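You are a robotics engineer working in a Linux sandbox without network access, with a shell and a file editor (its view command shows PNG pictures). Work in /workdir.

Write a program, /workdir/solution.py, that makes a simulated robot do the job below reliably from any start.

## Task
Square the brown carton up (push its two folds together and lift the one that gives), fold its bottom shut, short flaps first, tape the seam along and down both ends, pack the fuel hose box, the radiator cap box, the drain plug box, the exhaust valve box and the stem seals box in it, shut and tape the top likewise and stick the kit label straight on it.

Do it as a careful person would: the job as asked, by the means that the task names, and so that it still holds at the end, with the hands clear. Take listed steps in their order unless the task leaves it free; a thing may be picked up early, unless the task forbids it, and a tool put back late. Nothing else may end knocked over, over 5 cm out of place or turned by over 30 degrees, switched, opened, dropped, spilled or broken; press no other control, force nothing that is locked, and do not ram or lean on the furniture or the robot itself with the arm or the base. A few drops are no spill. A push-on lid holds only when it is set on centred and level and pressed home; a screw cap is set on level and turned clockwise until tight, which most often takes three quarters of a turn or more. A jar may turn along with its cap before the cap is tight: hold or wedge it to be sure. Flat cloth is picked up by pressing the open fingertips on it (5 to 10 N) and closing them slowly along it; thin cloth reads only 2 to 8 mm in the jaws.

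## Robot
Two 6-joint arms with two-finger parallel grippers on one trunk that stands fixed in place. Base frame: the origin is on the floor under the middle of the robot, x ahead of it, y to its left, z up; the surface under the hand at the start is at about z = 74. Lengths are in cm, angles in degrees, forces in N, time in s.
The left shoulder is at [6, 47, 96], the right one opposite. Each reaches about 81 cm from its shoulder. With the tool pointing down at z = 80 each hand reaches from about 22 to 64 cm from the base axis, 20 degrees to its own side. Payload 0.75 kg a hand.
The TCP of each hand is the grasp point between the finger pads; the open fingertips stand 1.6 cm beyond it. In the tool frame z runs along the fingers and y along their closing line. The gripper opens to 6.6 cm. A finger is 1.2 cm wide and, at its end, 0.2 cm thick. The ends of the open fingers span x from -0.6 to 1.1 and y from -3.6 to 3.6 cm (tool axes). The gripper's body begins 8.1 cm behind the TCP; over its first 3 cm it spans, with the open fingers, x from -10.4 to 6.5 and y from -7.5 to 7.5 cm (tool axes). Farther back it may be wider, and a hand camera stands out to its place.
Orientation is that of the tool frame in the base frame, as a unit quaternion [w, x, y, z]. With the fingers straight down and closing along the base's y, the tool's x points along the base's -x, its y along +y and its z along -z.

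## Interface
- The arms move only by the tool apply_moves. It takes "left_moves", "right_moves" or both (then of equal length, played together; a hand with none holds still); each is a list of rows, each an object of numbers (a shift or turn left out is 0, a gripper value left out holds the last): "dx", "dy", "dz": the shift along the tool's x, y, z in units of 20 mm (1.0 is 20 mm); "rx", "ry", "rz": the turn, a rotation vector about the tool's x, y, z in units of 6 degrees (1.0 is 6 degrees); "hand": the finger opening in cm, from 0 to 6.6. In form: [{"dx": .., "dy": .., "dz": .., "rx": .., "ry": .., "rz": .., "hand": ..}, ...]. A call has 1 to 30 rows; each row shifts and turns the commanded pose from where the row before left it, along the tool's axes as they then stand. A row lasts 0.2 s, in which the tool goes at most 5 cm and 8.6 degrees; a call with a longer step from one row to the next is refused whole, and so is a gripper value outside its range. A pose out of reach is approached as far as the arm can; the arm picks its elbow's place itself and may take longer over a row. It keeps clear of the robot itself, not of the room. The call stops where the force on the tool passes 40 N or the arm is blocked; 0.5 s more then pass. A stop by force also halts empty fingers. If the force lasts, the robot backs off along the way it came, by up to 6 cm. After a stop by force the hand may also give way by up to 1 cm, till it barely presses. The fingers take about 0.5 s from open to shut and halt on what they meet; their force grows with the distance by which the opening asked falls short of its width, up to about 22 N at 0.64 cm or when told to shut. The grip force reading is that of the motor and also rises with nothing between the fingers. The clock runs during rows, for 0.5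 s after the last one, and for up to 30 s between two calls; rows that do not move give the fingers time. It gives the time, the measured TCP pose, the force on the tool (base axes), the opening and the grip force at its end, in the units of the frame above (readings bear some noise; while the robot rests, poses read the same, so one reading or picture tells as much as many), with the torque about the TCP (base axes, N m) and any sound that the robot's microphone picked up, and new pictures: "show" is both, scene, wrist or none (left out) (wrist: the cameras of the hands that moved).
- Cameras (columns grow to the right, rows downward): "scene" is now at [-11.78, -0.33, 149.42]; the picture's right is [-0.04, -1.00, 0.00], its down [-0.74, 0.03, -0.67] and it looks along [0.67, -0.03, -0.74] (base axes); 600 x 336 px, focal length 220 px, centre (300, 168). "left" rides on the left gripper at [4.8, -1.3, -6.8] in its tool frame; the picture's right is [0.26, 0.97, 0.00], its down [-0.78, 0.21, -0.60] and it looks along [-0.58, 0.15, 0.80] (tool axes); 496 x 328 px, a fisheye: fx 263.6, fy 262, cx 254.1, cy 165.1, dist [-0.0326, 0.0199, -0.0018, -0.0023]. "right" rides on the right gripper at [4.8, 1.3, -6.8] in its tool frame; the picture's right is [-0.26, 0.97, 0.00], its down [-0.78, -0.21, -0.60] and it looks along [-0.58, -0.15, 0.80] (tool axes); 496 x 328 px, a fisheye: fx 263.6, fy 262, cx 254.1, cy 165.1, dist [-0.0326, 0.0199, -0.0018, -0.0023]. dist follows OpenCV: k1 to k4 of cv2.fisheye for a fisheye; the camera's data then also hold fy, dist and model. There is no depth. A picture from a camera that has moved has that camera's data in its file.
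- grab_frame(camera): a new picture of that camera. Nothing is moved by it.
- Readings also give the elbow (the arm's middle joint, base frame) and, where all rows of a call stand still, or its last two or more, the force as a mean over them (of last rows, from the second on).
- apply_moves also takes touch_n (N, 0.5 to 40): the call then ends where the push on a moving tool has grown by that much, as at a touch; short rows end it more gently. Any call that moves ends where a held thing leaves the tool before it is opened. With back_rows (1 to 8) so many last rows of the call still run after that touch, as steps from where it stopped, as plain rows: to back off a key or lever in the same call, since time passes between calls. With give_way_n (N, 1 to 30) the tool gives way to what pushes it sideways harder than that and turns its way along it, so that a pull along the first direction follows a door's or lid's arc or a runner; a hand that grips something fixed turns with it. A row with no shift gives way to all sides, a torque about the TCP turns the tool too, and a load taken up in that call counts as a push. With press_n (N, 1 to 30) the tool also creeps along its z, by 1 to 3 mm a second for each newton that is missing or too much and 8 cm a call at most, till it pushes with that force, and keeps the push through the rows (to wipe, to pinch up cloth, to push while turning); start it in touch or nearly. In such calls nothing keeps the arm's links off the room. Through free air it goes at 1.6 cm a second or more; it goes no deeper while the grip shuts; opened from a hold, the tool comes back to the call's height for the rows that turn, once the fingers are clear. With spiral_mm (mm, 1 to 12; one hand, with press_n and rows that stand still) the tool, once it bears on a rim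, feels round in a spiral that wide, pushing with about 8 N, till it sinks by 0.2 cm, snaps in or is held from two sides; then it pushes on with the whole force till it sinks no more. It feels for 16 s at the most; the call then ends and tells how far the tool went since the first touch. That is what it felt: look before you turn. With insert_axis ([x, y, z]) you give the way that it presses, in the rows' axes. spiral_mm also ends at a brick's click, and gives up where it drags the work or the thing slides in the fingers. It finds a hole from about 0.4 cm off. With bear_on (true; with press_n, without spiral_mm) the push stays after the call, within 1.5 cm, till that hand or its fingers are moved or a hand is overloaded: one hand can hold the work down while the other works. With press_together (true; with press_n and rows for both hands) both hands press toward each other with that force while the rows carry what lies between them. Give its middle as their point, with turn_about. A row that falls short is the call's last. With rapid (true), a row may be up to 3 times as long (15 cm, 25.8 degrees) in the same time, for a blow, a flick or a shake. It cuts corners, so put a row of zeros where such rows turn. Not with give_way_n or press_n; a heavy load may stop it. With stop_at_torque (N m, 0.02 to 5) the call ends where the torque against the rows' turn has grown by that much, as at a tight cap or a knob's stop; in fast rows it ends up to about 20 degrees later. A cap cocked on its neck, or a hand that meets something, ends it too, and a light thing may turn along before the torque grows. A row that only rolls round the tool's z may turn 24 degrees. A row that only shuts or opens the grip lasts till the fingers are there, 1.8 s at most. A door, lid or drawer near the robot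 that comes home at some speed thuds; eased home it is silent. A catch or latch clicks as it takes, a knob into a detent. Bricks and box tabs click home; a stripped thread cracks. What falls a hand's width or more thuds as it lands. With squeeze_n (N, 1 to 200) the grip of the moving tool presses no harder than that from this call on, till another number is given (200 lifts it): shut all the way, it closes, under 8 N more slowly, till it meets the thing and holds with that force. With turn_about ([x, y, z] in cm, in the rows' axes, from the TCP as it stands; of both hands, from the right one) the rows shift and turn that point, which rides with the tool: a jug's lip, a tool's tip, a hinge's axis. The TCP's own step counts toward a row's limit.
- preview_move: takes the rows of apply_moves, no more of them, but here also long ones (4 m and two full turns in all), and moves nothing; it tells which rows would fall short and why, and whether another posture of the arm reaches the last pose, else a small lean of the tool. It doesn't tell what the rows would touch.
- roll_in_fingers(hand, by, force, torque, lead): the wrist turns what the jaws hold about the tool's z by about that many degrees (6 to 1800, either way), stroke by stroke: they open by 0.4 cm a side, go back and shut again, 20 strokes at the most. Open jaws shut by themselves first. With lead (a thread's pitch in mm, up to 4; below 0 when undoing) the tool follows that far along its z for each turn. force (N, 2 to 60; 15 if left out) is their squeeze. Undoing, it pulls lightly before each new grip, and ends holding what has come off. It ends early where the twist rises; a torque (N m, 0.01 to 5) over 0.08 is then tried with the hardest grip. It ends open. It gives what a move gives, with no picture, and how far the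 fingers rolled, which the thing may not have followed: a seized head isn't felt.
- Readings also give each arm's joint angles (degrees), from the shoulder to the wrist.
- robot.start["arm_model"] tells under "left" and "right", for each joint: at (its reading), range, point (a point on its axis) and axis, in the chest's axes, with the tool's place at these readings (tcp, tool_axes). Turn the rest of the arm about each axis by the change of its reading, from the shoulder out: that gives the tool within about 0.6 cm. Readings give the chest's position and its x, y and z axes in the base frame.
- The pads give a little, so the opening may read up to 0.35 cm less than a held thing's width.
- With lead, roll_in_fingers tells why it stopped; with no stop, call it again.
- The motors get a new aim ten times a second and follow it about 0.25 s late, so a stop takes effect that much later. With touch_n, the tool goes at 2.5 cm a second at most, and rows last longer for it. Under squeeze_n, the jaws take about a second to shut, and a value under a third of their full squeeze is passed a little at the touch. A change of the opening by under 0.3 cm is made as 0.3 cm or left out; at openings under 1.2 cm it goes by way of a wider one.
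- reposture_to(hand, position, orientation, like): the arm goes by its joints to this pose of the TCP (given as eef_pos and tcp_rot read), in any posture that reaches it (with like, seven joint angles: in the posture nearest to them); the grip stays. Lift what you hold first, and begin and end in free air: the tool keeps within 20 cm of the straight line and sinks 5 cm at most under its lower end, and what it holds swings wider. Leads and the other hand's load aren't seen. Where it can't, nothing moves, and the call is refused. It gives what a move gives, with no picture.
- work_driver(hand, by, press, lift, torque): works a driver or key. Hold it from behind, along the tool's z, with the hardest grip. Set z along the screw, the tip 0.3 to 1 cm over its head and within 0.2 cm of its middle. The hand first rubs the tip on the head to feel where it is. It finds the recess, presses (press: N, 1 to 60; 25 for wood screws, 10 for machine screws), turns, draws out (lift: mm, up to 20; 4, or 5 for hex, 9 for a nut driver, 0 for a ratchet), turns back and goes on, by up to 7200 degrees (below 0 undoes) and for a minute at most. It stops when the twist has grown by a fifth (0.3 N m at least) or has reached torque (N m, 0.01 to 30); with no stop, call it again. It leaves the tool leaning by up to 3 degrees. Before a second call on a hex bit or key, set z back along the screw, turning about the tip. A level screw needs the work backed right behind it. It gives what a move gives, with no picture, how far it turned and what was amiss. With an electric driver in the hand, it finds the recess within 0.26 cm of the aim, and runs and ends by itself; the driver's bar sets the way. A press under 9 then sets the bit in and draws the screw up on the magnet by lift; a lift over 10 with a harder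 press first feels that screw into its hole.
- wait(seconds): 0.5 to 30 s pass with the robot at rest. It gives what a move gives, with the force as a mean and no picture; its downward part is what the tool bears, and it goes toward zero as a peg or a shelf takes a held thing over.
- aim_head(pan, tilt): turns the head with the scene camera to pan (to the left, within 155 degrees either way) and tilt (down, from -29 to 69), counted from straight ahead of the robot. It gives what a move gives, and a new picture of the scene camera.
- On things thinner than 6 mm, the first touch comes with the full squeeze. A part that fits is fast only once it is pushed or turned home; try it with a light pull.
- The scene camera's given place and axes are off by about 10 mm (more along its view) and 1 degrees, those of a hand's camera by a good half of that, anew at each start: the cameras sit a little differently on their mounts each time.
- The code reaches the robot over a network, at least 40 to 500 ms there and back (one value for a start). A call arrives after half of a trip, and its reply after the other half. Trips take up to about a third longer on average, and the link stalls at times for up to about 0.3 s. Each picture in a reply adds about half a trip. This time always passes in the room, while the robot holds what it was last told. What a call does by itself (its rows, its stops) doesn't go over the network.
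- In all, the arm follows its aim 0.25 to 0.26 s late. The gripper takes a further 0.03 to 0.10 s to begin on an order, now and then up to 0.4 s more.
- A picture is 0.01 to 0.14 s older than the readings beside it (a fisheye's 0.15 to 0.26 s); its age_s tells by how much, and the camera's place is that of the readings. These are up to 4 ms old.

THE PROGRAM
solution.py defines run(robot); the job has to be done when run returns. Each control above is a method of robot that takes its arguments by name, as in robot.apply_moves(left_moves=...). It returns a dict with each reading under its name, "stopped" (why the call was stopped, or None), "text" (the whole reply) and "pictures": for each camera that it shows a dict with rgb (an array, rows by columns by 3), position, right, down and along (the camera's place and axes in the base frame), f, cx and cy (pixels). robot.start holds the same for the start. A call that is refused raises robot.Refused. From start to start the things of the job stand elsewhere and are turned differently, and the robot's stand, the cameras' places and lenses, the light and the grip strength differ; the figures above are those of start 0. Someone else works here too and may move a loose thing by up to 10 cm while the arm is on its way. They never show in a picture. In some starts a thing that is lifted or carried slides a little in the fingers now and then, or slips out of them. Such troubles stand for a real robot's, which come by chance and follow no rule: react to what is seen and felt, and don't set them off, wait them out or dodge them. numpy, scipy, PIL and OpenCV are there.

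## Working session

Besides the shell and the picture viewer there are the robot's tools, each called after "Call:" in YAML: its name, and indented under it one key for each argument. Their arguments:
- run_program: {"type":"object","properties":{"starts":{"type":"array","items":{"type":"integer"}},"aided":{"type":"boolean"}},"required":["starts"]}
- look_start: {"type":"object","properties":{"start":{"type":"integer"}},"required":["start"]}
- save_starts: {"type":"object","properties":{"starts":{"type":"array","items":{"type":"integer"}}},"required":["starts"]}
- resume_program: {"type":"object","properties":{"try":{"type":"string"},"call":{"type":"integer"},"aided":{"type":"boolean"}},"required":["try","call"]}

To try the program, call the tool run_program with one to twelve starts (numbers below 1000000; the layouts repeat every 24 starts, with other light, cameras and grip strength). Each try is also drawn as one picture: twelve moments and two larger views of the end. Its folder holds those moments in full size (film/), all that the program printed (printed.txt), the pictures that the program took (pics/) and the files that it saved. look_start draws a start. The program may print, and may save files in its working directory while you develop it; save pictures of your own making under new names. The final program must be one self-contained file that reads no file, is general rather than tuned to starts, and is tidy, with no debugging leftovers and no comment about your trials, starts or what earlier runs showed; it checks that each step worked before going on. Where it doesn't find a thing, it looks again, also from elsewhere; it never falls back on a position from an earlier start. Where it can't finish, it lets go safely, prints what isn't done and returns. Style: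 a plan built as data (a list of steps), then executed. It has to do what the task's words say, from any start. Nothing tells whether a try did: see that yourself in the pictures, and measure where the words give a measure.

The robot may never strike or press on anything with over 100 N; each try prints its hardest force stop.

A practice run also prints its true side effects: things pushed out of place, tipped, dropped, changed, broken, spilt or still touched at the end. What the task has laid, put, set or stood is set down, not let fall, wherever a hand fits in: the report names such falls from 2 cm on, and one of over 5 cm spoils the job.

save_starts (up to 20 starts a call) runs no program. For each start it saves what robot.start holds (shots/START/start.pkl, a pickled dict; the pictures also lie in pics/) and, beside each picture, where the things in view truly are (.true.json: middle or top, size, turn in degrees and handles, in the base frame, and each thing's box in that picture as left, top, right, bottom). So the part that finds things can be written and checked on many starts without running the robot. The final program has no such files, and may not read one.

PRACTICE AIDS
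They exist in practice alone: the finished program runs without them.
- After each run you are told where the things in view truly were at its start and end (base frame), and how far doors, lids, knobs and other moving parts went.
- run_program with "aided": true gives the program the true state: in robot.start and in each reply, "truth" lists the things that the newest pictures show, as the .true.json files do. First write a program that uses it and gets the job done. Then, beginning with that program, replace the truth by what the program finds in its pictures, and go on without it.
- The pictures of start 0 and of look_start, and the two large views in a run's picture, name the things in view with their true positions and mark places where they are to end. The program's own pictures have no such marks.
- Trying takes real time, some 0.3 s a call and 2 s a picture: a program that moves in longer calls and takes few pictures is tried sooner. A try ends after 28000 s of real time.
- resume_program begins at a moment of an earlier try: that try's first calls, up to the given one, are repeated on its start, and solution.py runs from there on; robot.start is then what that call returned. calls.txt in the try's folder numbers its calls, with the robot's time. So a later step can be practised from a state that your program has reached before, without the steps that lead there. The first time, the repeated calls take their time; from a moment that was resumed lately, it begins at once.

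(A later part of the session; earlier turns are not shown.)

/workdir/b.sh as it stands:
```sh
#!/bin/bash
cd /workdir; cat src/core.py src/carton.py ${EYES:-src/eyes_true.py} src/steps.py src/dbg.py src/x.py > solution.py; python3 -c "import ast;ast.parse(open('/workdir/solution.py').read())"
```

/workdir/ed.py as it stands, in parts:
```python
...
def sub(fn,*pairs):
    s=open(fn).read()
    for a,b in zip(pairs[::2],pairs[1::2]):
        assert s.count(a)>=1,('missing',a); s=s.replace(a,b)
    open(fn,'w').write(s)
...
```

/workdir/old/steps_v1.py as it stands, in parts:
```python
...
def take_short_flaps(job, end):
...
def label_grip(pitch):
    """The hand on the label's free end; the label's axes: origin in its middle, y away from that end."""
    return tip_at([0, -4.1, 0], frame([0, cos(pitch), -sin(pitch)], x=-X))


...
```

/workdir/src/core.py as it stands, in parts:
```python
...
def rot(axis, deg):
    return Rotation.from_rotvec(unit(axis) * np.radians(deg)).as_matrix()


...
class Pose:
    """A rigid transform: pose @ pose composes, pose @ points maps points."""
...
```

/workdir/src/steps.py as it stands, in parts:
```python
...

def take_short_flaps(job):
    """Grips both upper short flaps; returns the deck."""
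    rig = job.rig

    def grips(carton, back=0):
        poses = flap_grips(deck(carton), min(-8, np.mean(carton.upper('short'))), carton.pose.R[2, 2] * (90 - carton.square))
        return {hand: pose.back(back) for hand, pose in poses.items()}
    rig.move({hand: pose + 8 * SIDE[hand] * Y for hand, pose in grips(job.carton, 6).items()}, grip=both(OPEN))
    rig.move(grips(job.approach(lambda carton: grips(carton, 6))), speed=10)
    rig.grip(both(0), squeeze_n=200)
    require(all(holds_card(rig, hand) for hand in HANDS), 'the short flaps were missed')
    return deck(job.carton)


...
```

```bash
cd /workdir && sed -n 331,900p src/steps.py
```

```text
    return Pose([3.3, 17.8, 0], frame([0, -cos(pitch), -sin(pitch)], x=[0, -sin(pitch), cos(pitch)]))


def rolling(top, x, z, lean):
    """The gun over the seam, its roller at x and z in the deck's axes, leaning ahead."""
    return top @ Pose([x, 0, z], frame(Y, y=[sin(lean), 0, cos(lean)]))


def take_gun(job):
    rig = job.rig
    for _ in range(4):
        rig.move({'right': swing('right', rig.aim['right'], (job.gun @ gun_grip(55)).back(10) + 8 * Z)
                  + [(job.gun @ gun_grip(55)).back(7)]}, grip={'right': OPEN})
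        seen = job.eyes.near_gun(job.gun)
        if seen and seen.gap(job.gun)[0] < 4:
            job.gun, grip = seen, seen @ gun_grip(55)
            rig.move({'right': [grip.back(5), grip]}, speed=6)
            rig.grip({'right': 0}, squeeze_n=200)
            rig.load['right'] = 1
            rig.move({'right': grip + 20 * Z}, speed=5)
            if holds_gun(rig):
                job.hold = gun_grip(51) + -0.6 * Y
                return rig.move({'right': swing('right', rig.aim['right'], rolling(deck(job.carton), -18, 4, -10) @ job.hold)}, spin=25)
            rig.load['right'] = 0
        rig.move({'right': swing('right', rig.aim['right'] + 5 * Z, PARKED['right'])}, grip={'right': OPEN})
        job.gun = job.eyes.gun()
    raise Trouble('the tape gun could not be picked up')


def tape_seam(job):
    rig, top = job.rig, deck(job.carton)

    def roll(*stages, speed=5):
        rig.move({'right': [rolling(top, *stage) @ job.hold for stage in stages]}, speed=speed, spin=25)

    def sight():
        require(holds_gun(rig), 'the tape gun slipped out of the hand')
        job.hold = job.eyes.held_gun(job.hold)
    sight()
    roll((-17, 2, -15), (-16.5, -4.5, -20), speed=8)
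    sight()
    roll((-11, -4.5, -20), (-11, -1, -20), (-11.8, 1, -20), (-12.5, 3, -20), (-11.3, 2.8, -3))
    sight()
    roll((-11, 0.7, -3), (-3, 0.7, 0))
    aside = tip_at([0, -6, 0], leaning(Y, 45))
    rig.move({'left': [top @ astride_seam(0, 4), top @ astride_seam(-9, 4), top @ (aside + vec(3, -5, 4))]}, grip={'left': 3})
    rig.move({'left': [top @ aside + 3 * Z, top @ aside + -1.8 * Z]}, speed=6)
    roll((11.5, 0.7, 3), (13, 1.5, 3), (16, 2.2, 10), (17, 2, 58))
    sight()
    roll((15, -1.5, 58), (11.3, -1.5, 58), (11, -5, 58))
    roll((13, -5, 45), (16, -5, 30), (20, -3, 25), (24, 1, 20), (22, 10, 0), speed=7)
    rig.move({'right': rolling(top, -5, 8, 0) @ job.hold + -14 * Y})
    sight()
    rig.move({'left': [rig.aim['left'] + 6 * Z, READY['left']]})
    require(job.eyes.taped(job.see_carton()), 'the tape did not stick all along the seam')


def lay_gun_down(job):
    rig = job.rig
    grip = job.gun @ job.hold
    rig.move({'right': swing('right', rig.aim['right'], grip + 20 * Z) + [grip + 4 * Z]}, speed=12, spin=25)
    rig.move({'right': grip}, speed=3)
    rig.load['right'] = 0
    rig.grip({'right': OPEN})
    rig.move({'right': [grip.back(8)] + swing('right', grip.back(10) + 8 * Z, PARKED['right'])})
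    job.gun = job.eyes.gun()
    rig.move({'right': READY['right']}, speed=22)


def on_spit(axle, depth, spin):
    """The shut fingertips pressed this deep into both long walls, and spun this far on their points."""
    return {hand: axle @ tip_at(OUTWARD[hand, 'long'] * (WIDTH / 2 + CARD - depth),
                                rot(Y, roll) @ leaning(-OUTWARD[hand, 'long'], 62) @ rot(Z, SIDE[hand] * (spin - 130)))
            for hand, roll in zip(HANDS, (15, -45))}


def turn_over(job):
    """Lifts the carton between two fingertips, near its open end, so that its weight swings it upright."""
    rig = job.rig

    def axle(carton):
        pose = carton.pose
        return Pose(pose @ (4.3 * Z), rot(Z, 145 + wrap(heading(pose.R[:, 1]) - 55, 180))) @ Pose(1.2 * pose.R[2, 2] * X)
    for _ in range(4):
        here = axle(job.approach(lambda carton: {hand: swing(hand, rig.aim[hand], pose + 6 * Z)
                                                 for hand, pose in on_spit(axle(carton), -6, 0).items()}, grip=both(0)))
        rig.move(on_spit(here, -3, 0))
        depth = rig.press(lambda depth: on_spit(here, depth, 0), 0.5, 3, 1)
        rig.move(on_spit(here + 13 * Z, depth, 40), speed=4)
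        rig.move(through([on_spit(job.bench @ Pose([-3, 0, 21]), depth, spin) for spin in range(60, 150, 20)]), speed=6)
        drop = rig.press(lambda drop: on_spit(job.bench @ Pose([2, 0, -drop]), depth, 140), -11.5, -8, 0.5)
        there = job.bench @ Pose([2, 0, -drop])
        rig.move(on_spit(there, -3, 140), speed=4)
        rig.move({hand: swing(hand, rig.aim[hand].back(4) + 9 * Z, READY[hand]) for hand in HANDS})
        turned = [job.carton.carried(there @ Pose(R=rot(Y, turn)) @ here.inv()) for turn in (180, 90, 0, -90)]
        if job.see_carton(turned).pose.R[2, 2] > 0.7:
            return
    raise Trouble('the carton could not be turned over')


def spreading(hand, kind, angle, off):
    """The open jaws astride a flap, the inner finger this far off its inner face."""
    out = OUTWARD[hand, kind]
    R = rot(X, -15) @ frame(-Z, x=Y) if kind == 'short' else frame(-Z - 0.25 * out, x=X)
    return tip_at(on_flap(hand, kind, angle, 6.3, -off) + OPEN / 2 * R[:, 1] * np.sign(R[:, 1] @ out), R)


def spread_flaps(job, kind):
    rig = job.rig
    for last in (-70, -85):
        first = np.mean(job.carton.upper(kind))
        top = deck(job.approach(lambda carton: {hand: deck(carton) @ spreading(hand, kind, first, 3) + 7 * Z for hand in HANDS}, grip=both(OPEN)))
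        rig.move({hand: [top @ spreading(hand, kind, first, 3)] + [top @ spreading(hand, kind, angle, 0) for angle in np.linspace(first, last, 4)]
                  for hand in HANDS}, speed=8)
        rig.move({hand: [top @ spreading(hand, kind, -30, 2), top @ spreading(hand, kind, -10, 2) + 7 * Z, READY[hand]] for hand in HANDS})
        if max(job.see_carton(job.carton.folded(dict.fromkeys(PAIRS[kind], -29))).upper(kind)) < -17:
            return
    raise Trouble(f'the {kind} flaps do not stay spread')


def pack(job, name):
    rig = job.rig
    x, floor, lean = PACKING[name]
    _, width, height = BOXES[name]
    grip = take_box(job, name)
    del job.boxes[name]
    rig.move({'left': rig.aim['left'] + 14 * Z})
    top = deck(job.see_carton())
    place = top @ Pose([x, 1, floor + height / 2 - 9.5], rot(Z, 90 * np.sign(grip.R[0, 0])))
    at = (place.turned(top.R[:, 1], -lean) + width / 2 * sin(abs(lean)) * Z) @ grip
    over = at + (top.p[2] + 15 - at.p[2]) * Z
    rig.move({'left': swing('left', rig.aim['left'], over)})
    rig.move({'left': at + 3 * Z}, speed=10)
    rig.move({'left': at}, speed=4)
    require(abs(rig.opening('left') - width) < 0.6, f'the {name} slipped out of the hand')
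    rig.grip({'left': min(OPEN, width + 1)})
    rig.move({'left': [at.back(4), over]}, speed=10)
    rig.grip({'left': OPEN})
    require(job.eyes.box(name, place), f'the {name} is not seen in the carton')
    rig.move({'left': swing('left', over, READY['left'])})


def label_grip(pitch):
    """The hand on the label's free end; the label's axes: origin in its middle, y away from that end."""
    return tip_at([0, -4.1, 0], frame([0, cos(pitch), -sin(pitch)], x=-X))


def take_label(job):
    rig = job.rig
    rig.move({'right': PARKED['right']}, speed=22, grip={'right': OPEN})
    job.label = job.eyes.label()
    rig.anchor('right', job.label @ (label_grip(20) + vec(0, -4, 12)), np.zeros(6))
    rig.move({'right': job.label @ (label_grip(36) + vec(0, -4, 3))}, speed=6)
    job.label = job.eyes.near_label(job.label)
    rig.grip({'right': 3.5})
    rig.move({'right': [job.label @ (label_grip(36) + vec(0, back, 1.2)) for back in (-4, -0.5)]}, speed=4)
    rig.grip({'right': 0}, squeeze_n=200)
    rig.move({'right': job.label @ (label_grip(15) + vec(0, 2, 14))}, speed=5)


def lay_label(job):
    rig = job.rig
    spot = deck(job.see_carton()) @ LABEL_SPOT
    way = [rig.aim['right'].toward(spot @ (label_grip(25) + 11 * Z), share) for share in np.linspace(0, 1, 7)]
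    rig.move({'right': way})
    seen = job.eyes.held_label(spot)
    rig.move({'right': [spot @ seen.inv() @ spot @ (label_grip(25) + z * Z) for z in (10, 3.5)]}, speed=4)
    job.eyes.held_label(spot)
    rig.grip({'right': 1.5})
    rig.move({'right': rig.aim['right'] + -4 * spot.R[:, 1]}, speed=3)
    rig.move({'right': way[::-1]})
    rig.anchor('right', READY['right'])


def press_label(job):
    rig = job.rig
    top = deck(job.see_carton())
    label = job.eyes.laid_label(top @ LABEL_SPOT)
    for y in (0, -3.8, 3.8):
        at = tip_at(label @ (y * Y), top.R @ frame(-Z, x=X))
        rig.move({'right': at + 3 * Z}, grip={'right': 3.5})
        rig.press(lambda depth: {'right': at + -depth * Z}, 1, 3, 1.3)
        rig.move({'right': at + 3 * Z})
    rig.move({'right': [rig.aim['right'] + 5 * Z, READY['right']]})
    spot = deck(job.see_carton()) @ LABEL_SPOT
    require(job.eyes.laid_label(spot).gap(spot)[1] < 6, 'the label is askew')


def look_for_boxes(job):
    rig = job.rig
    above = rig.aim['left'] + max(0, 90 - rig.aim['left'].p[2]) * Z
    rig.move({'left': [above] + swing('left', above, PARKED['left'])}, speed=22, grip={'left': OPEN})
    job.boxes = job.eyes.boxes(job.boxes)


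def on_flat(ground, height):
    return {hand: ground @ tip_at([0, 14 * s, height], leaning(-s * Y, 18)) for hand, s in SIDE.items()}


def at_folds(ground, tilt, angle, push):
    """The left hand stopping one fold of the flat carton, the right one pushing the other, raised to this angle."""
    lean, height = (np.interp(angle, (20, 55, 88), stages) for stages in ((10, 25, 49), (-0.1, 0.8, 1.8)))
    fold = vec(0, push - 3.5 - WIDTH * cos(angle), WIDTH * sin(angle) + np.interp(angle, (50, 80), (-0.2, -1.5)))
    return {'left': ground @ tip_at([0, 21.6, height], leaning(-Y, lean)),
            'right': ground @ tip_at(fold, leaning(Y, np.interp(angle, (60, 95), (tilt, 48))))}


def on_back_flap(hinge, rise, pitch):
    return hinge @ Pose(6.8 * vec(-cos(rise), 0, sin(rise)), frame(rot(Y, pitch) @ rot(Z, -35) @ X, x=Y))


def back_hinge(carton):
    return Pose(carton.pose @ carton.flap('back', 'bottom')[0], footing(carton).R) @ Pose([0, 4.5, -0.2])


def holds_card(rig, hand):
    return 0.1 < rig.opening(hand) < 0.8


def push_long_flaps(job, hands, x):
    rig = job.rig
    first = min(job.carton.upper('long'))
    top = deck(job.carton) @ Pose(x * X)
    start = {hand: folding_long(hand, first, 4.5) for hand in hands}
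    corner = {hand: top @ (start[hand] + (19 * SIDE[hand] - x) * X) for hand in hands}
    rig.move({hand: [corner[hand], top @ start[hand]] for hand in hands}, grip=dict.fromkeys(hands, 3))
    rig.move({hand: [top @ folding_long(hand, angle) for angle in np.linspace(first, 90, 8)] for hand in hands}, speed=8)
    rig.press(lambda depth: {hand: top @ folding_long(hand, 90, -depth) for hand in hands}, 1, 3, 2)
    job.see_carton(job.carton.folded({job.carton.long_wall(hand): 90 for hand in hands}))


def fold_long_bottom_flaps(job):
    push_long_flaps(job, HANDS, 0)


def fold_long_top_flaps(job):
    """The boxes leave no room to crease the left short flap, so it is held till the first long flap covers it."""
    rig, top = job.rig, deck(job.carton)
    rig.move({'left': [top @ holding_short(*at) for at in [(-1, 8), (4, 6), (4.5, 0.5), (4.5, -2.2)]]}, speed=8)
    job.carton = job.carton.folded({'left': 92})
    push_long_flaps(job, ['right'], 3)
    rig.move({'left': [top @ holding_short(*at) for at in [(4.5, 2), (-6, 4)]]})
    push_long_flaps(job, ['left'], 2)


def hold_seam(job):
    rig, top = job.rig, deck(job.carton)
    rig.move({'left': [top @ folding_long('left', angle, 2) for angle in (90, 65, 40)] + [top @ astride_seam(-2.5, 8)]}, grip={'left': OPEN})
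    rig.move({'left': [top @ astride_seam(*at) for at in [(-1.8, 4.5), (-0.4, 2.5), (0, 0.5)]]}, speed=6)
    rig.press(lambda depth: {'left': top @ astride_seam(0, -depth)}, 1, 3, 2.4)
    rig.move({'right': [rig.aim['right'] + vec(0, -12, 10), READY['right']]})
    require(min(job.see_carton().upper('long')) > 70, 'the long flaps are not held shut')


def holds_gun(rig):
    return 1.6 < rig.opening('right') < 3.2


PLAN = [('look over the table', survey),
        ('make room', make_room),
        ('slide the flat carton within reach', slide_flat),
        ('push its folds together', break_open),
        ('stand it on its head', stand_up),
        ('square it up', true_up),
        ('turn it for taping', turn_for_taping),
        ('fold the short bottom flaps', fold_short_flaps, HANDS),
        ('fold the long bottom flaps', fold_long_bottom_flaps),
        ('hold the bottom shut', hold_seam),
        ('take the tape gun', take_gun),
        ('tape the bottom', tape_seam),
        ('lay the tape gun down', lay_gun_down),
        ('turn the carton over', turn_over),
        ('spread the long top flaps', spread_flaps, 'long'),
        ('spread the short top flaps', spread_flaps, 'short'),
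        *[(f'pack the {name}', pack, name) for name in PACKING],
        ('fold the short top flaps', fold_short_flaps, ['right']),
        ('fold the long top flaps', fold_long_top_flaps),
        ('hold the top shut', hold_seam),
        ('take the tape gun again', take_gun),
        ('tape the top', tape_seam),
        ('put the tape gun back', lay_gun_down),
        ('take the label', take_label),
        ('lay the label on', lay_label),
        ('press the label down', press_label)]
```

```bash
cd /workdir && for f in dry.py show.sh film.sh pic.sh ed.py t.py tools.py; do echo "#### $f"; cat $f; done; grep -n "def true_up" -A16 old/steps_v1.py; grep -n "def take_short_flaps" -A14 old/steps_v1.py; grep -n "def stand_up" -A22 old/steps_v1.py; ls runs | tail -5
```

```text
#### dry.py
#!/usr/bin/env python3
# dry.py RUN CALL: kinematic dry run of solution.py from a mark; the eyes return what is expected
import sys,glob,pickle,io,contextlib,traceback
ns={'__name__':'sol'}; exec(compile(open('/workdir/solution.py').read(),'solution.py','exec'),ns); globals().update({k:v for k,v in ns.items() if k[0]!='_'})
picklable()
e=[e for e in states(glob.glob(f'/workdir/runs/{sys.argv[1]}*')[0]+'/state3.pkl') if e[1]==int(sys.argv[2])][-1]
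job=pickle.loads(e[4])
if len(sys.argv)>3: job.label.p[1]=-24
class Fake:
    Refused=ValueError
    def __init__(s): s.P=dict(job.rig.sent); s.q={h:joints_for(h,s.P[h]) for h in HANDS}; s.w={h:2.0 for h in HANDS}; s.room=(99,); s.far=(0,); s.start=s.r()
    def r(s):
        d={'clock':0,'stopped':None,'text':'clock','truth':list(e[3].values())}
        for h,P in s.P.items():
            P=job.rig.aim[h]; q=joints_for(h,s.P[h],s.q[h]); s.q[h]=s.q[h] if q is None else q; x,y,z,w=Rotation.from_matrix(P.R).as_quat()
            d.update({h+'_eef_pos':P.p,h+'_tcp_rot':[w,x,y,z],h+'_joint angles':np.insert(s.q[h],2,0),h+'_force':[0,0,0],h+'_torque':[0,0,0],h+'_gripper_width':s.w[h]})
        return d
    def apply_moves(s,**k):
        at=[f'{l.name}:{l.lineno}' for l in traceback.extract_stack() if l.filename=='solution.py' and l.name not in('call','move','_traced','_traced2','grip')][-1]
        for h in HANDS:
            for r in k.get(h+'_moves',[]):
                s.P[h]=s.P[h]@Pose(2*vec(r['dx'],r['dy'],r['dz']),turn_matrix(6*vec(r['rx'],r['ry'],r['rz']))); s.r(); s.room=min(s.room,(round(joint_room(s.q[h])),h,at,s.q[h].round().tolist()))
        return s.r()
    def reposture_to(s,hand,position,orientation,**k):
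        w,x,y,z=orientation; s.P[hand]=Pose(position,Rotation.from_quat([x,y,z,w]).as_matrix()); s.q[hand]=None; return s.r()
    def __getattr__(s,n): return lambda **k: s.r()
f=Fake(); spy=Spy(f); job.rig.robot=spy; ns['mark']=lambda *a:0; ns['tr']=lambda *a:0; ns['require']=lambda *a:0
class Blind:
    held_gun=near_gun=near_label=held_label=laid_label=lambda s,g,*a: g
    def carton(s,g,*a,**k): return np.atleast_1d(g)[0]
    def box(s,n,g): f.w['left']=BOXES[n][1]; return g
    def boxes(s,n): return job.boxes
    def gun(s): return job.gun
    def label(s): return job.label
    def __getattr__(s,n): return lambda *a,**k: True
job.eyes=Blind()
step=e[2]; todo=[]
while step<len(PLAN) and not PLAN[step][0].startswith(UNTIL): todo.append(PLAN[step]); step+=1
for name,action,*args in todo+[('extra',extra)]:
    f.room=(99,)
    try:
        with contextlib.redirect_stdout(io.StringIO()): action(job,*args)
        if f.room[0]<12: print(name,*f.room)
    except Trouble as x:
        print('DRY FAIL',name,x,[f'{l.name}:{l.lineno} {l.line[:70]}' for l in traceback.extract_tb(x.__traceback__) if l.filename=='solution.py' and l.name not in('move','_command','_traced','_traced2','in_step','swing')]); sys.exit(1)
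print('dry ok')
#### show.sh
#!/bin/bash
# show.sh [n pictures] [cols] [grep]: print the last run(s) and make a montage of the last pictures of each
N=$(ls runs | tail -1 | cut -d_ -f1)
for R in runs/${N}_*; do echo "== $R"; cut -c1-170 $R/printed.txt | sed 's/ *$//; s/  */ /g; s/\[ /[/g' | grep -v '^$' | grep -v '^END\|^resumed' | grep -E "${3:-.}" | tail -${L:-45}; done
python3 - "$N" "${1:-8}" "${2:-4}" <<'PY'
import sys,glob
from PIL import Image,ImageDraw
n,cols=int(sys.argv[2]),int(sys.argv[3]); ims=[]
for R in sorted(glob.glob(f'runs/{sys.argv[1]}_*')):
  for f in sorted(glob.glob(R+'/pics/*.png'))[-n:] if n else []:
    im=Image.open(f).convert('RGB')
    im=im.crop((160,40,440,225)).resize((400,264),Image.LANCZOS) if 'scene' in f else im.rotate(180).resize((400,264),Image.LANCZOS)
    ImageDraw.Draw(im).text((3,3),f[5:],fill=(255,255,0)); ims.append(im)
if ims:
    W=Image.new('RGB',(400*min(cols,len(ims)),264*((len(ims)+cols-1)//cols)))
    for i,im in enumerate(ims): W.paste(im,((i%cols)*400,(i//cols)*264))
    W.save('v/a.png')
PY
#### film.sh
#!/bin/bash
# film.sh RUN frames... : montage of film frames
R=$(ls -d runs/$1*|head -1); shift
python3 - $R "$@" <<'PY'
import sys,glob
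from PIL import Image,ImageDraw
fs=sorted(glob.glob(sys.argv[1]+'/film/*.png')); fs=[fs[int(i)] for i in sys.argv[2:]] or fs
cols=min(3,len(fs)); W=Image.new('RGB',(400*cols,260*((len(fs)+cols-1)//cols)))
for i,f in enumerate(fs):
    im=Image.open(f).convert('RGB').crop((150,85,490,306)).resize((400,260),Image.LANCZOS); ImageDraw.Draw(im).text((3,3),f[-11:],fill=(255,255,0)); W.paste(im,((i%cols)*400,(i//cols)*260))
W.save('v/a.png')
PY
#### pic.sh
#!/bin/bash
# pic.sh RUN cols idx... (negative indices into the pictures of the run)
R=$(ls -d runs/$1*|head -1); shift
python3 - $R "$@" <<'PY'
import sys,glob
from PIL import Image,ImageDraw
fs=sorted(glob.glob(sys.argv[1]+'/pics/*.png')); cols=int(sys.argv[2]); fs=[fs[int(i)] for i in sys.argv[3:]]
W=Image.new('RGB',(400*cols,290*((len(fs)+cols-1)//cols)))
for i,f in enumerate(fs):
    im=Image.open(f).convert('RGB'); im=(im.crop((165,25,455,235)) if 'scene' in f else im.rotate(180)).resize((400,290),Image.LANCZOS); ImageDraw.Draw(im).text((3,3),f[-13:],fill=(255,255,0)); W.paste(im,((i%cols)*400,(i//cols)*290))
W.save('v/a.png')
PY
#### ed.py
import re,sys
def put(fn, text, before=None):
    """Replaces the top-level defs in `text` by name, or inserts them before `before`."""
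    s=open(fn).read()
    for block in re.split(r'\n(?=def |class )', '\n'+text.strip('\n'))[1:]:
        name=re.match(r'(def|class) \w+[(:]',block).group(0); block=block.rstrip('\n')+'\n'
        m=re.search(r'^'+re.escape(name)+r'.*\n(?:(?:[ ].*)?\n)*',s,re.M)
        if m: s=s[:m.start()]+block+('\n\n' if m.end()<len(s) else '')+s[m.end():]
        elif before: i=s.index('\n'+before)+1; s=s[:i]+block+'\n\n'+s[i:]
        else: s=s.rstrip('\n')+'\n\n\n'+block
    open(fn,'w').write(s)
def sub(fn,*pairs):
    s=open(fn).read()
    for a,b in zip(pairs[::2],pairs[1::2]):
        assert s.count(a)>=1,('missing',a); s=s.replace(a,b)
    open(fn,'w').write(s)
S='/workdir/src/steps.py'; C='/workdir/src/core.py'
#### t.py
import sys,glob,pickle
ns={'__name__':'sol'}; exec(compile(open('/workdir/solution.py').read(),'solution.py','exec'),ns); globals().update({k:v for k,v in ns.items() if k[0]!='_'})
#### tools.py
import numpy as np, cv2, json, glob
from scipy.spatial.transform import Rotation as Rot
np.set_printoptions(precision=2,suppress=True,linewidth=170)
def load(f):
    d=json.load(open(f[:-4]+'.json')); d={k:(np.array(v) if isinstance(v,list) else v) for k,v in d.items()}
    d['rgb']=cv2.imread(f)[:,:,::-1].copy(); return d
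def project(c,P):
    P=np.asarray(P,float); Q=(P-c['position'])@np.column_stack([c['right'],c['down'],c['along']])
    if 'dist' in c:
        r=np.hypot(Q[...,0],Q[...,1])+1e-9; t=np.arctan2(r,Q[...,2]); k=c['dist']
        td=t*(1+k[0]*t**2+k[1]*t**4+k[2]*t**6+k[3]*t**8); td=np.where(t>1.4,10,td)
        return np.stack([c['cx']+c['f']*td*Q[...,0]/r,c['cy']+c['fy']*td*Q[...,1]/r],-1)
    return np.stack([c['cx']+c['f']*Q[...,0]/Q[...,2],c['cy']+c['f']*Q[...,1]/Q[...,2]],-1)
def ortho(c,x0,x1,y0,y1,z,s,grid=5):
    xs=x1-np.arange(int((x1-x0)*s))/s; ys=y1-np.arange(int((y1-y0)*s))/s
    P=np.stack([*np.meshgrid(xs,ys,indexing='ij'),np.full((len(xs),len(ys)),z)],-1)
    uv=project(c,P).astype(np.float32)-0.5
    im=cv2.remap(c['rgb'],uv[...,0],uv[...,1],cv2.INTER_CUBIC)
    if grid:
        for x in range(int(np.ceil(x0/grid))*grid,int(x1)+1,grid):
            r=int((x1-x)*s); im[min(r,len(im)-1),::3]=(0,255,255); cv2.putText(im,str(x),(2,r-2),0,0.4,(0,255,255))
        for y in range(int(np.ceil(y0/grid))*grid,int(y1)+1,grid):
            r=int((y1-y)*s); im[::3,min(r,im.shape[1]-1)]=(0,255,255); cv2.putText(im,str(y),(r+2,12),0,0.4,(0,255,255))
    return im
def save(f,im): cv2.imwrite(f,np.ascontiguousarray(im[:,:,::-1]) if im.ndim==3 else im)
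231:def true_up(job):
232-    rig, over = job.rig, 43
233-    for _ in range(4):
234-        top = take_short_flaps(job, 'bottom')
235-        rig.move(through([flap_grips(top, -8, skew) for skew in (0, over / 2, over, over / 2, 0)]), spin=20)
236-        let_go_of_flaps(rig)
237-        skew = job.see_carton(Carton(job.carton.pose)).square - 90
238-        if abs(skew) < 4:
239-            return
240-        over = 43 - skew if skew < 0 else -25
241-    raise Trouble('the carton does not stay square')
242-
243-
244-OUTWARD = {('left', 'short'): X, ('right', 'short'): -X, ('left', 'long'): -Y, ('right', 'long'): Y}
245-
246-
247-def deck(carton):
283:def take_short_flaps(job, end):
284-    rig = job.rig
285-    carton = job.see_carton()
286-    top = deck(carton)
287-    grips = flap_grips(top, min(-8, np.mean([carton.flaps[wall, end] for wall in HANDS])), ENDS[end] * (90 - carton.square))
288-    rig.move({hand: [grips[hand].back(6) + 8 * s * Y, grips[hand].back(6), grips[hand]] for hand, s in SIDE.items()}, grip=dict.fromkeys(HANDS, OPEN))
289-    rig.grip(dict.fromkeys(HANDS, 0), squeeze_n=200); rep(rig, 'flaps')
290-    require(all(0.1 < rig.opening(hand) < 0.8 for hand in HANDS), 'the short flaps were missed')
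291-    return top
292-
293-
294-def let_go_of_flaps(rig):
295-    rig.grip(dict.fromkeys(HANDS, OPEN))
296-    rig.move({hand: rig.aim[hand].back(6) for hand in HANDS})
297-
211:def stand_up(job):
212-    rig = job.rig
213-    carton = job.see_carton()
214-    ground = Pose(carton.pose @ carton.wall('front')[0], footing(carton).R)
215-    hinge = ground @ Pose([-HINGE_HEIGHT['back'], 4.5 - WIDTH * cos(carton.square), WIDTH * sin(carton.square) + CARD])
216-
217-    def holding(hinge, rise, pitch):
218-        return hinge @ Pose(6.8 * vec(-cos(rise), 0, sin(rise)), frame(rot(Y, pitch) @ rot(Z, -35) @ X, x=Y))
219-    hook = holding(hinge, 0, 38) + vec(1.2, 0, 1.2)
220-    rig.move({'left': swing('left', rig.aim['left'], hook + vec(-3.6, 0, 7))}, grip={'left': OPEN})
221-    rig.move({'left': [hook + -3.6 * X, hook]}, speed=8); rep(rig, 'in', 'left'); tr(rig)
222-    rig.move({'left': holding(hinge, 0, 0).turned(ground.R[:, 1], 17, ground @ ((FLAP + HINGE_HEIGHT['front']) * X))}, speed=8); tr(rig)
223-    rig.grip({'left': 0}, squeeze_n=200); rep(rig, 'grip', 'left'); tr(rig)
224-    for x, z, rise in [(39, 22.5, 30), (40, 24, 60), (42, 21.5, 82), (42, 18.8, 90)]:
225-        rig.move({'left': holding(Pose([x, -1, TABLE + z]), rise, rise)}, speed=8, spin=25); tr(rig)
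226-    rig.grip({'left': OPEN})
227-    rig.move({'left': [rig.aim['left'] + vec(0, 6, 5.5), READY['left'] + 6 * Z]})
228-    job.carton = Carton(Pose([37, 0, 87.6], frame(-Z, x=Y)), 36)
229-
230-
231-def true_up(job):
232-    rig, over = job.rig, 43
233-    for _ in range(4):
076_start6
077_start6
078_start6
079_start6
080_start6
```

```bash
cd /workdir && python3 - <<'E'
from ed import *
sub(S,"take_short_flaps(job, 'bottom')","take_short_flaps(job)","def label_grip(pitch):","LABEL_SPOT = Pose([0, 4.4, 0], rot(Z, 90))\n\n\ndef label_grip(pitch):")
E
./b.sh && grep -n "spot" old/steps_v1.py | tail -12; sed -i 's/^job=pickle.loads(e\[4\])/job=pickle.loads(e[4]); job.bench=getattr(job,"bench",None) or Pose([36,-5,74],rot(Z,145))/' dry.py; ./dry.py 070 94
```

```text
111:        for spot in spots:
112:            edge = spot @ rim(name)
113:            if (edge[:, 1].min() > border and job.eyes.on_table(edge) and stretch(spot) < 56
115:                    and joint_room(joints_for('left', spot @ grip)) > 15):
116:                return spot
131:        job.boxes[name] = free_spot(job, name, grip, border)
489:    spot = deck(job.see_carton()) @ Pose([0, 4.4 + 1.5, 0], rot(Z, 90))
491:    way = [lifted.toward(spot @ (label_grip(25) + 11 * Z), share) for share in np.linspace(0, 1, 7)]
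493:    rig.move({'right': spot @ (label_grip(25) + 3.5 * Z)}, speed=4); snap(rig, 'right', 'scene'); lab(job)
495:    rig.move({'right': spot @ (label_grip(25) + vec(0, -4, 3.5))}, speed=3); print(rig.heard); snap(rig, 'right'); lab(job)
502:    spot = deck(job.see_carton()) @ Pose([0, 4.4, 0])
504:        at = spot @ tip_at([x, 0, 0], frame(-Z, x=X))
pack the drain plug box 11 left pack:860 [63.0, 59.0, 50.0, 6.0, 81.0, 116.0]
pack the exhaust valve box 5 left pack:860 [60.0, 65.0, 39.0, -2.0, 65.0, 116.0]
pack the fuel hose box 8 left pack:860 [62.0, 62.0, 42.0, 0.0, 75.0, 117.0]
pack the stem seals box 8 left pack:860 [62.0, 62.0, 38.0, -0.0, 80.0, 117.0]
fold the short top flaps 9 right approach:437 [19.0, 61.0, 35.0, 39.0, 93.0, -41.0]
take the label 6 right take_label:887 [-7.0, 8.0, 131.0, 169.0, 37.0, -83.0]
DRY FAIL lay the label on the right hand cannot reach [ 53. -48.  96.] [ -0.7   7.5 134.9 182.   36.9 -91.1] ["lay_label:894 rig.move({'right': way})"]
```

Call:
run_program:
  starts: [0,1,2,6]
  aided: true

```text
start 0: the program ran to its end; ended at 47 s after 36 calls; force stops 1, the hardest at 53 N; side effects: none; picture: runs/081_start0/film.png
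truly, at the start (base frame, cm): brown carton middle [28.2, 3.3, 74.2], turned -86.0 degrees; fuel hose box middle [32.9, 42.8, 76.0], turned -5.0 degrees; brown carton inside top [23.7, 3.0, 82.8], turned -86.0 degrees; radiator cap box middle [38.2, 30.0, 76.0], turned -171.0 degrees; drain plug box middle [27.4, 25.6, 75.3], turned -78.0 degrees; exhaust valve box middle [51.4, -2.0, 75.4], turned -96.0 degrees; stem seals box middle [52.0, 32.1, 75.1], turned -68.0 degrees; kit label middle [43.5, -40.1, 81.5], turned -114.0 degrees; brown carton back top flap middle [38.6, -13.1, 75.2], turned to 0.0 degrees (shut 90.0, open 0.0); brown carton back wall middle [29.2, -13.6, 75.2], turned to 178.0 degrees (shut 90.0, open 0.0); brown carton front top flap middle [37.5, 3.9, 74.2], turned to 0.0 degrees (shut 90.0, open 0.0); brown carton left top flap middle [36.9, 7.4, 74.9], turned to 0.0 degrees (shut 90.0, open 0.0); brown carton left wall middle [28.0, 6.8, 74.9], turned to 2.0 degrees (shut 90.0, open 0.0); brown carton back bottom flap middle [19.9, -14.2, 75.2], turned to 0.0 degrees (shut 90.0, open 0.0); brown carton front bottom flap middle [18.8, 2.7, 74.2], turned to 0.0 degrees (shut 90.0, open 0.0); brown carton left bottom flap middle [19.0, 6.3, 74.9], turned to 0.0 degrees (shut 90.0, open 0.0)
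truly, at the end (base frame, cm): brown carton middle [28.2, 3.3, 74.2], turned -86.0 degrees; fuel hose box middle [32.9, 42.8, 76.0], turned -5.0 degrees; brown carton inside top [23.7, 3.0, 82.8], turned -86.0 degrees; radiator cap box middle [38.5, 29.7, 76.0], turned -171.0 degrees; drain plug box middle [35.4, 54.2, 75.3], turned -1.0 degrees; exhaust valve box middle [51.4, -2.0, 75.4], turned -96.0 degrees; stem seals box middle [52.0, 32.1, 75.1], turned -68.0 degrees; kit label middle [43.5, -40.1, 81.5], turned -114.0 degrees; brown carton left top flap middle [36.9, 7.4, 74.9], turned to 0.0 degrees (shut 90.0, open 0.0); brown carton left wall middle [28.0, 6.8, 74.9], turned to 2.0 degrees (shut 90.0, open 0.0); brown carton front top flap middle [37.5, 3.9, 74.2], turned to 0.0 degrees (shut 90.0, open 0.0); brown carton left bottom flap middle [19.0, 6.3, 74.9], turned to 0.0 degrees (shut 90.0, open 0.0); red tape gun middle [27.9, -43.8, 76.9], turned 96.0 degrees; label feeder middle [45.9, -41.2, 77.7], turned -114.0 degrees; brown carton back top flap middle [38.6, -13.1, 75.2], turned to 0.0 degrees (shut 90.0, open 0.0); leaflet middle [73.5, 3.1, 87.3], turned -81.0 degrees
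truly, parts that move: brown carton back top flap turns from 90 (shut) to 0 (open) degrees: 0 at the start, 0 to 0 on the way, 0 at the end; brown carton back wall turns from 90 (shut) to 0 (open) degrees: 178 at the start, 178 to 178 on the way, 178 at the end; brown carton front top flap turns from 90 (shut) to 0 (open) degrees: 0 at the start, 0 to 0 on the way, 0 at the end; brown carton left top flap turns from 90 (shut) to 0 (open) degrees: 0 at the start, 0 to 0 on the way, 0 at the end; brown carton left wall turns from 90 (shut) to 0 (open) degrees: 2 at the start, 2 to 2 on the way, 2 at the end; brown carton back bottom flap turns from 90 (shut) to 0 (open) degrees: 0 at the start, 0 to 0 on the way, 0 at the end; brown carton front bottom flap turns from 90 (shut) to 0 (open) degrees: 0 at the start, 0 to 0 on the way, 0 at the end; brown carton left bottom flap turns from 90 (shut) to 0 (open) degrees: 0 at the start, 0 to 0 on the way, 0 at the end

start 1: the program ran to its end; ended at 251 s after 135 calls; force stops 1, the hardest at 40 N; side effects: kit carton back bottom is still touched; kit carton front bottom is still touched; picture: runs/081_start1/film.png
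truly, at the start (base frame, cm): fuel hose box middle [43.6, 32.1, 76.0], turned -37.0 degrees; brown carton inside top [41.0, -3.5, 82.8], turned -104.0 degrees; radiator cap box middle [38.1, 45.1, 76.0], turned 112.0 degrees; drain plug box middle [34.7, 22.9, 75.3], turned 1.0 degrees; exhaust valve box middle [52.3, 15.8, 75.4], turned 106.0 degrees; stem seals box middle [31.3, 31.8, 75.1], turned 11.0 degrees; kit label middle [55.9, -44.1, 81.5], turned -66.0 degrees; brown carton back wall middle [41.4, -21.1, 75.2], turned to 178.0 degrees (shut 90.0, open 0.0); brown carton back bottom flap middle [32.2, -18.8, 75.2], turned to 0.0 degrees (shut 90.0, open 0.0); brown carton front bottom flap middle [36.3, -2.3, 74.2], turned to 0.0 degrees (shut 90.0, open 0.0); brown carton back top flap middle [50.5, -23.3, 75.2], turned to 0.0 degrees (shut 90.0, open 0.0); brown carton left wall middle [46.2, -1.1, 74.9], turned to 2.0 degrees (shut 90.0, open 0.0); brown carton left bottom flap middle [37.5, 1.0, 74.9], turned to 0.0 degrees (shut 90.0, open 0.0); brown carton front top flap middle [54.5, -6.8, 74.2], turned to 0.0 degrees (shut 90.0, open 0.0); brown carton left top flap middle [54.9, -3.3, 74.9], turned to 0.0 degrees (shut 90.0, open 0.0); red tape gun middle [37.1, -47.2, 76.9], turned 70.0 degrees
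truly, at the end (base frame, cm): brown carton middle [27.3, -17.4, 87.6], turned -35.0 degrees; fuel hose box middle [49.8, 53.9, 76.0], turned 0.0 degrees; brown carton inside top [32.3, -10.3, 92.1], turned -35.0 degrees; radiator cap box middle [38.1, 45.1, 76.0], turned 112.0 degrees; drain plug box middle [43.8, 36.4, 75.3], turned -1.0 degrees; exhaust valve box middle [52.2, 43.8, 75.4], turned 179.0 degrees; stem seals box middle [55.9, 36.2, 75.1], turned 1.0 degrees; brown carton back bottom flap middle [36.1, -6.1, 95.8], turned to 45.0 degrees (shut 90.0, open 0.0); brown carton back wall middle [37.9, -3.6, 87.6], turned to 92.3 degrees (shut 90.0, open 0.0); brown carton left bottom flap middle [26.0, -6.0, 91.1], turned to 105.8 degrees (shut 90.0, open 0.0); brown carton front bottom flap middle [29.8, -13.9, 92.6], turned to 90.6 degrees (shut 90.0, open 0.0); brown carton right bottom flap middle [39.2, -15.0, 91.3], turned to 104.2 degrees (shut 90.0, open 0.0); brown carton left wall middle [22.7, -3.4, 87.6], turned to 87.7 degrees (shut 90.0, open 0.0); brown carton left top flap middle [22.7, -3.4, 78.6], turned to 0.1 degrees (shut 90.0, open 0.0); brown carton front top flap middle [27.5, -17.1, 78.3], turned to 4.9 degrees (shut 90.0, open 0.0); red tape gun middle [37.1, -47.2, 76.9], turned 70.0 degrees
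truly, parts that move: brown carton back wall turns from 90 (shut) to 0 (open) degrees: 178 at the start, 66.6 to 178 on the way, 92.3 at the end; brown carton back bottom flap turns from 90 (shut) to 0 (open) degrees: 0 at the start, -4.7 to 45 on the way, 45 at the end; brown carton front bottom flap turns from 90 (shut) to 0 (open) degrees: 0 at the start, -1.4 to 90.7 on the way, 90.6 at the end; brown carton back top flap turns from 90 (shut) to 0 (open) degrees: 0 at the start, -2.2 to 1 on the way, -1 at the end; brown carton left wall turns from 90 (shut) to 0 (open) degrees: 2 at the start, 2 to 113.4 on the way, 87.7 at the end; brown carton left bottom flap turns from 90 (shut) to 0 (open) degrees: 0 at the start, -9.1 to 167.6 on the way, 105.8 at the end; brown carton front top flap turns from 90 (shut) to 0 (open) degrees: 0 at the start, -0.4 to 5.4 on the way, 4.9 at the end; brown carton left top flap turns from 90 (shut) to 0 (open) degrees: 0 at the start, 0 to 0.1 on the way, 0.1 at the end

start 2: the program ran to its end; ended at 167 s after 90 calls; force stops 1, the hardest at 46 N; side effects: none; picture: runs/081_start2/film.png
truly, at the start (base frame, cm): brown carton middle [47.2, 3.3, 74.2], turned -96.0 degrees; fuel hose box middle [49.7, 32.6, 76.0], turned -1.0 degrees; brown carton inside top [42.7, 3.8, 82.8], turned -96.0 degrees; radiator cap box middle [42.2, 21.4, 76.0], turned -96.0 degrees; drain plug box middle [32.1, 23.6, 75.3], turned -151.0 degrees; exhaust valve box middle [61.5, 33.3, 75.4], turned -142.0 degrees; stem seals box middle [51.0, 25.0, 75.1], turned 68.0 degrees; kit label middle [58.5, -45.5, 81.5], turned -90.0 degrees; brown carton back bottom flap middle [36.0, -12.6, 75.2], turned to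 0.0 degrees (shut 90.0, open 0.0); brown carton back wall middle [45.3, -13.6, 75.2], turned to 178.0 degrees (shut 90.0, open 0.0); brown carton front bottom flap middle [37.8, 4.3, 74.2], turned to 0.0 degrees (shut 90.0, open 0.0); brown carton left bottom flap middle [38.6, 7.8, 74.9], turned to 0.0 degrees (shut 90.0, open 0.0); brown carton left wall middle [47.5, 6.8, 74.9], turned to 2.0 degrees (shut 90.0, open 0.0); brown carton back top flap middle [54.6, -14.6, 75.2], turned to 0.0 degrees (shut 90.0, open 0.0); brown carton left top flap middle [56.5, 5.8, 74.9], turned to 0.0 degrees (shut 90.0, open 0.0); brown carton front top flap middle [56.5, 2.2, 74.2], turned to 0.0 degrees (shut 90.0, open 0.0)
truly, at the end (base frame, cm): brown carton middle [44.7, 8.0, 74.2], turned -90.0 degrees; fuel hose box middle [52.0, 43.8, 76.0], turned -1.0 degrees; brown carton inside top [40.2, 8.0, 82.8], turned -90.0 degrees; radiator cap box middle [50.0, 54.5, 76.0], turned -91.0 degrees; drain plug box middle [36.4, 45.9, 75.3], turned 180.0 degrees; exhaust valve box middle [36.4, 56.2, 75.4], turned 179.0 degrees; stem seals box middle [60.1, 54.3, 75.1], turned 90.0 degrees; kit label middle [58.5, -45.5, 81.5], turned -90.0 degrees; brown carton left wall middle [44.7, 11.5, 74.9], turned to 2.0 degrees (shut 90.0, open 0.0); brown carton right wall middle [44.6, -12.6, 74.5], turned to 2.0 degrees (shut 90.0, open 0.0); brown carton left top flap middle [53.7, 11.4, 74.9], turned to 0.0 degrees (shut 90.0, open 0.0); brown carton left bottom flap middle [35.7, 11.5, 74.9], turned to 0.0 degrees (shut 90.0, open 0.0); brown carton right top flap middle [53.6, -12.6, 74.5], turned to -0.0 degrees (shut 90.0, open 0.0); brown carton right bottom flap middle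 [35.6, -12.5, 74.5], turned to 0.0 degrees (shut 90.0, open 0.0); brown carton back wall middle [44.6, -9.0, 75.2], turned to 178.0 degrees (shut 90.0, open 0.0); brown carton front top flap middle [54.1, 7.9, 74.2], turned to -0.0 degrees (shut 90.0, open 0.0)
truly, parts that move: brown carton back bottom flap turns from 90 (shut) to 0 (open) degrees: 0 at the start, 0 to 0 on the way, 0 at the end; brown carton back wall turns from 90 (shut) to 0 (open) degrees: 178 at the start, 178 to 178 on the way, 178 at the end; brown carton front bottom flap turns from 90 (shut) to 0 (open) degrees: 0 at the start, 0 to 0.1 on the way, 0.1 at the end; brown carton left bottom flap turns from 90 (shut) to 0 (open) degrees: 0 at the start, 0 to 0 on the way, 0 at the end; brown carton left wall turns from 90 (shut) to 0 (open) degrees: 2 at the start, 2 to 2 on the way, 2 at the end; brown carton back top flap turns from 90 (shut) to 0 (open) degrees: 0 at the start, 0 to 0 on the way, 0 at the end; brown carton left top flap turns from 90 (shut) to 0 (open) degrees: 0 at the start, 0 to 0 on the way, 0 at the end; brown carton front top flap turns from 90 (shut) to 0 (open) degrees: 0 at the start, 0 to 0 on the way, -0 at the end

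start 6: the program ran to its end; ended at 569 s after 286 calls; force stops 0; side effects: none; picture: runs/081_start6/film.png
truly, at the start (base frame, cm): brown carton middle [43.5, -1.5, 74.2], turned -90.0 degrees; fuel hose box middle [44.0, 20.5, 76.0], turned -93.0 degrees; brown carton inside top [39.0, -1.5, 82.8], turned -90.0 degrees; radiator cap box middle [34.8, 38.8, 76.0], turned -96.0 degrees; drain plug box middle [62.0, 18.9, 75.3], turned -63.0 degrees; exhaust valve box middle [52.5, 25.9, 75.4], turned 75.0 degrees; stem seals box middle [42.1, 39.4, 75.1], turned 74.0 degrees; kit label middle [58.5, -50.5, 81.5], turned -90.0 degrees; brown carton back bottom flap middle [34.1, -18.5, 75.2], turned to 0.0 degrees (shut 90.0, open 0.0); brown carton front bottom flap middle [34.1, -1.5, 74.2], turned to 0.0 degrees (shut 90.0, open 0.0); brown carton back wall middle [43.5, -18.5, 75.2], turned to 178.0 degrees (shut 90.0, open 0.0); brown carton left bottom flap middle [34.5, 2.0, 74.9], turned to 0.0 degrees (shut 90.0, open 0.0); brown carton left wall middle [43.5, 2.0, 74.9], turned to 2.0 degrees (shut 90.0, open 0.0); brown carton back top flap middle [52.9, -18.5, 75.2], turned to 0.0 degrees (shut 90.0, open 0.0); brown carton front top flap middle [52.9, -1.5, 74.2], turned to 0.0 degrees (shut 90.0, open 0.0); brown carton left top flap middle [52.5, 2.0, 74.9], turned to 0.0 degrees (shut 90.0, open 0.0)
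truly, at the end (base frame, cm): brown carton middle [36.6, -12.4, 79.2], turned 159.0 degrees; fuel hose box middle [37.3, -5.1, 76.6], turned -107.0 degrees; radiator cap box middle [31.5, -2.8, 79.4], turned 71.0 degrees; drain plug box middle [32.0, -2.8, 76.1], turned -108.0 degrees; exhaust valve box middle [40.7, -7.4, 75.8], turned -109.0 degrees; stem seals box middle [38.0, -5.5, 79.7], turned -110.0 degrees; brown carton left top flap middle [52.9, -9.2, 87.6], turned to -30.2 degrees (shut 90.0, open 0.0); brown carton right top flap middle [25.9, 0.9, 87.6], turned to -32.1 degrees (shut 90.0, open 0.0); brown carton left wall middle [50.8, -8.5, 79.2], turned to 87.7 degrees (shut 90.0, open 0.0); brown carton right wall middle [28.1, 0.2, 79.2], turned to 87.7 degrees (shut 90.0, open 0.0); leaflet middle [78.9, -10.0, 87.3], turned -90.0 degrees; brown carton left bottom flap middle [46.8, -7.2, 75.0], turned to 96.0 degrees (shut 90.0, open 0.0); brown carton right bottom flap middle [32.1, -1.2, 74.6], turned to 90.7 degrees (shut 90.0, open 0.0); brown carton front top flap middle [35.9, -14.4, 88.1], turned to -29.0 degrees (shut 90.0, open 0.0); brown carton back top flap middle [43.0, 6.0, 88.1], turned to -29.6 degrees (shut 90.0, open 0.0); brown carton back wall middle [42.2, 4.0, 79.2], turned to 92.3 degrees (shut 90.0, open 0.0)
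truly, parts that move: brown carton back bottom flap turns from 90 (shut) to 0 (open) degrees: 0 at the start, -8.3 to 90.7 on the way, 90.3 at the end; brown carton front bottom flap turns from 90 (shut) to 0 (open) degrees: 0 at the start, -5 to 90.7 on the way, 90.4 at the end; brown carton back wall turns from 90 (shut) to 0 (open) degrees: 178 at the start, 68.6 to 178 on the way, 92.3 at the end; brown carton left bottom flap turns from 90 (shut) to 0 (open) degrees: 0 at the start, -10.5 to 168.2 on the way, 96 at the end; brown carton left wall turns from 90 (shut) to 0 (open) degrees: 2 at the start, 2 to 111.4 on the way, 87.7 at the end; brown carton back top flap turns from 90 (shut) to 0 (open) degrees: 0 at the start, -62.8 to 1.4 on the way, -29.6 at the end; brown carton front top flap turns from 90 (shut) to 0 (open) degrees: 0 at the start, -62.4 to 6.1 on the way, -29 at the end; brown carton left top flap turns from 90 (shut) to 0 (open) degrees: 0 at the start, -64.3 to 0 on the way, -30.2 at the end
```

```bash
cd /workdir; L=14 ./show.sh 0
```

```text
== runs/081_start0
@17 t14 look over the table
 !! stop at call 34 row 5 (left hand): the force on the tool passed its limit at 53
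TROUBLE a move was stopped: stopped in row 5 (left hand): the force on the tool passed its limit at 53 N (the readings are from after the stop); the commanded pose is now
== runs/081_start1
 fold_short_flaps:672 l e [0.3 -0.3 0.6] F [0 -3 5] w6.6 r e [0.1 0.4 0.9] F [8 5 5] w6.6
 !! stop at call 118 row 2 (left hand): the held thing left the tool; the commanded p
 move:282 l e [-0.1 -0.1 0.1] F [0 -3 4] w1.3 r e [0.6 -0.4 0.6] F [2 -4 4] w1.5
 fold_short_flaps:674 l e [-0.1 -0.1 0.1] F [0 -3 4] w1.3 r e [0.6 -0.4 0.6] F [2 -4 4] w1.5
 T: p [36.1 -4.4 87.6] yaw 145 tilt 180 sq 88 B[r109 l108] T[]
@124 t231 fold the short bottom flaps
 push_long_flaps:957 l e [0.4 -0.2 1.4] F [4 2 12] w3.0 r e [-0. 0.1 0.6] F [2 0 5] w3.0
 push_long_flaps:957 l e [0.2 0.1 0.2] F [1 0 2] w3.0 r e [0.2 0.4 1.3] F [1 -1 12] w2.9
 push_long_flaps:957 l e [0.2 0.2 0.1] F [2 1 3] w3.0 r e [0.3 0.5 2.2] F [0 -1 17] w2.9
 T: p [32.7 -9.8 87.6] yaw 146 tilt 180 sq 88 B[f91 r106 l106] T[f4]
@130 t241 fold the long bottom flaps
 hold_seam:978 l e [1.6 0.6 3.8] F [-4 18 25] w6.6
 !! stop at call 133 row 2 (left hand): the force on the tool passed its limit at 40
TROUBLE a move was stopped: stopped in row 2 (left hand): the force on the tool passed its limit at 40 N (the readings are from after the stop); the commanded pose is now
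== runs/081_start2
solution.py:1112: RuntimeWarning: invalid value encountered in arccos
 return np.r_[P@[5,14.1,0]-t['centre'],P@[3.3,23.4,0]-t['handles'][0],0.1*wrap(heading(m)-t['yaw'])*np.hypot(*m[:2]),0.1*(np.degrees(np.arccos(P.R[2,2]))-t['tilt']),x[3:
@17 t17 look over the table
@78 t150 make room
 T: p [46.2 -5.2 74.7] yaw 84 tilt 90 sq 2 B[] T[]
 slide_flat:558 l e [-0. -0. 0.9] F [-10 8 15] w6.6 r e [-0.1 0. 1.1] F [-7 -9 23] w6.6
 slide_flat:559 l e [0.8 -0.4 1.1] F [6 -5 6] w6.6 r e [1.2 -0.4 1.2] F [-2 -9 15] w6.6
 T: p [44.6 -0.5 74.7] yaw 90 tilt 90 sq 2 B[] T[]
@84 t160 slide the flat carton within reach
 T: p [44.6 -0.5 74.7] yaw 90 tilt 90 sq 2 B[] T[]
 !! stop at call 88 row 3 (right hand): the force on the tool passed its limit at 46
TROUBLE a move was stopped: stopped in row 3 (right hand): the force on the tool passed its limit at 46 N (the readings are from after the stop); the commanded pose is no
== runs/081_start6
@214 t423 pack the drain plug box
 T: p [38.1 -5.6 79.2] yaw 152 tilt 0 sq 88 B[f91 r103 b90 l106] T[f-30 r-30 b-29 l-32]
 pack:860 l e [-0.5 -0.7 0.9] F [1 -8 14] w2.7
@231 t458 pack the exhaust valve box
 T: p [39.9 -4.3 79.2] yaw 159 tilt 0 sq 88 B[f91 r97 b90 l106] T[f-30 r-30 b-29 l-32]
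@248 t494 pack the fuel hose box
 T: p [40.1 -4.5 79.2] yaw 159 tilt 0 sq 88 B[f91 r97 b90 l106] T[f-30 r-30 b-29 l-32]
@265 t528 pack the radiator cap box
 T: p [39.4 -4.2 79.2] yaw 159 tilt 0 sq 88 B[f91 r97 b90 l106] T[f-30 r-30 b-29 l-32]
@282 t562 pack the stem seals box
 lean ('right', 34) fold_short_flaps:669
 !! short at call 284 ["hed as far as the arm can: row 2 (row 2: the arm would meet the robot's body; short by 0.5 cm and 0.0 degrees)"]
 lean ('right', 32) approach:437
TROUBLE a move was stopped: out of reach ['fold_short_flaps:670', 'approach:437', '_traced:1134', '_traced2:1141', 'move:277', 'require:21']
```

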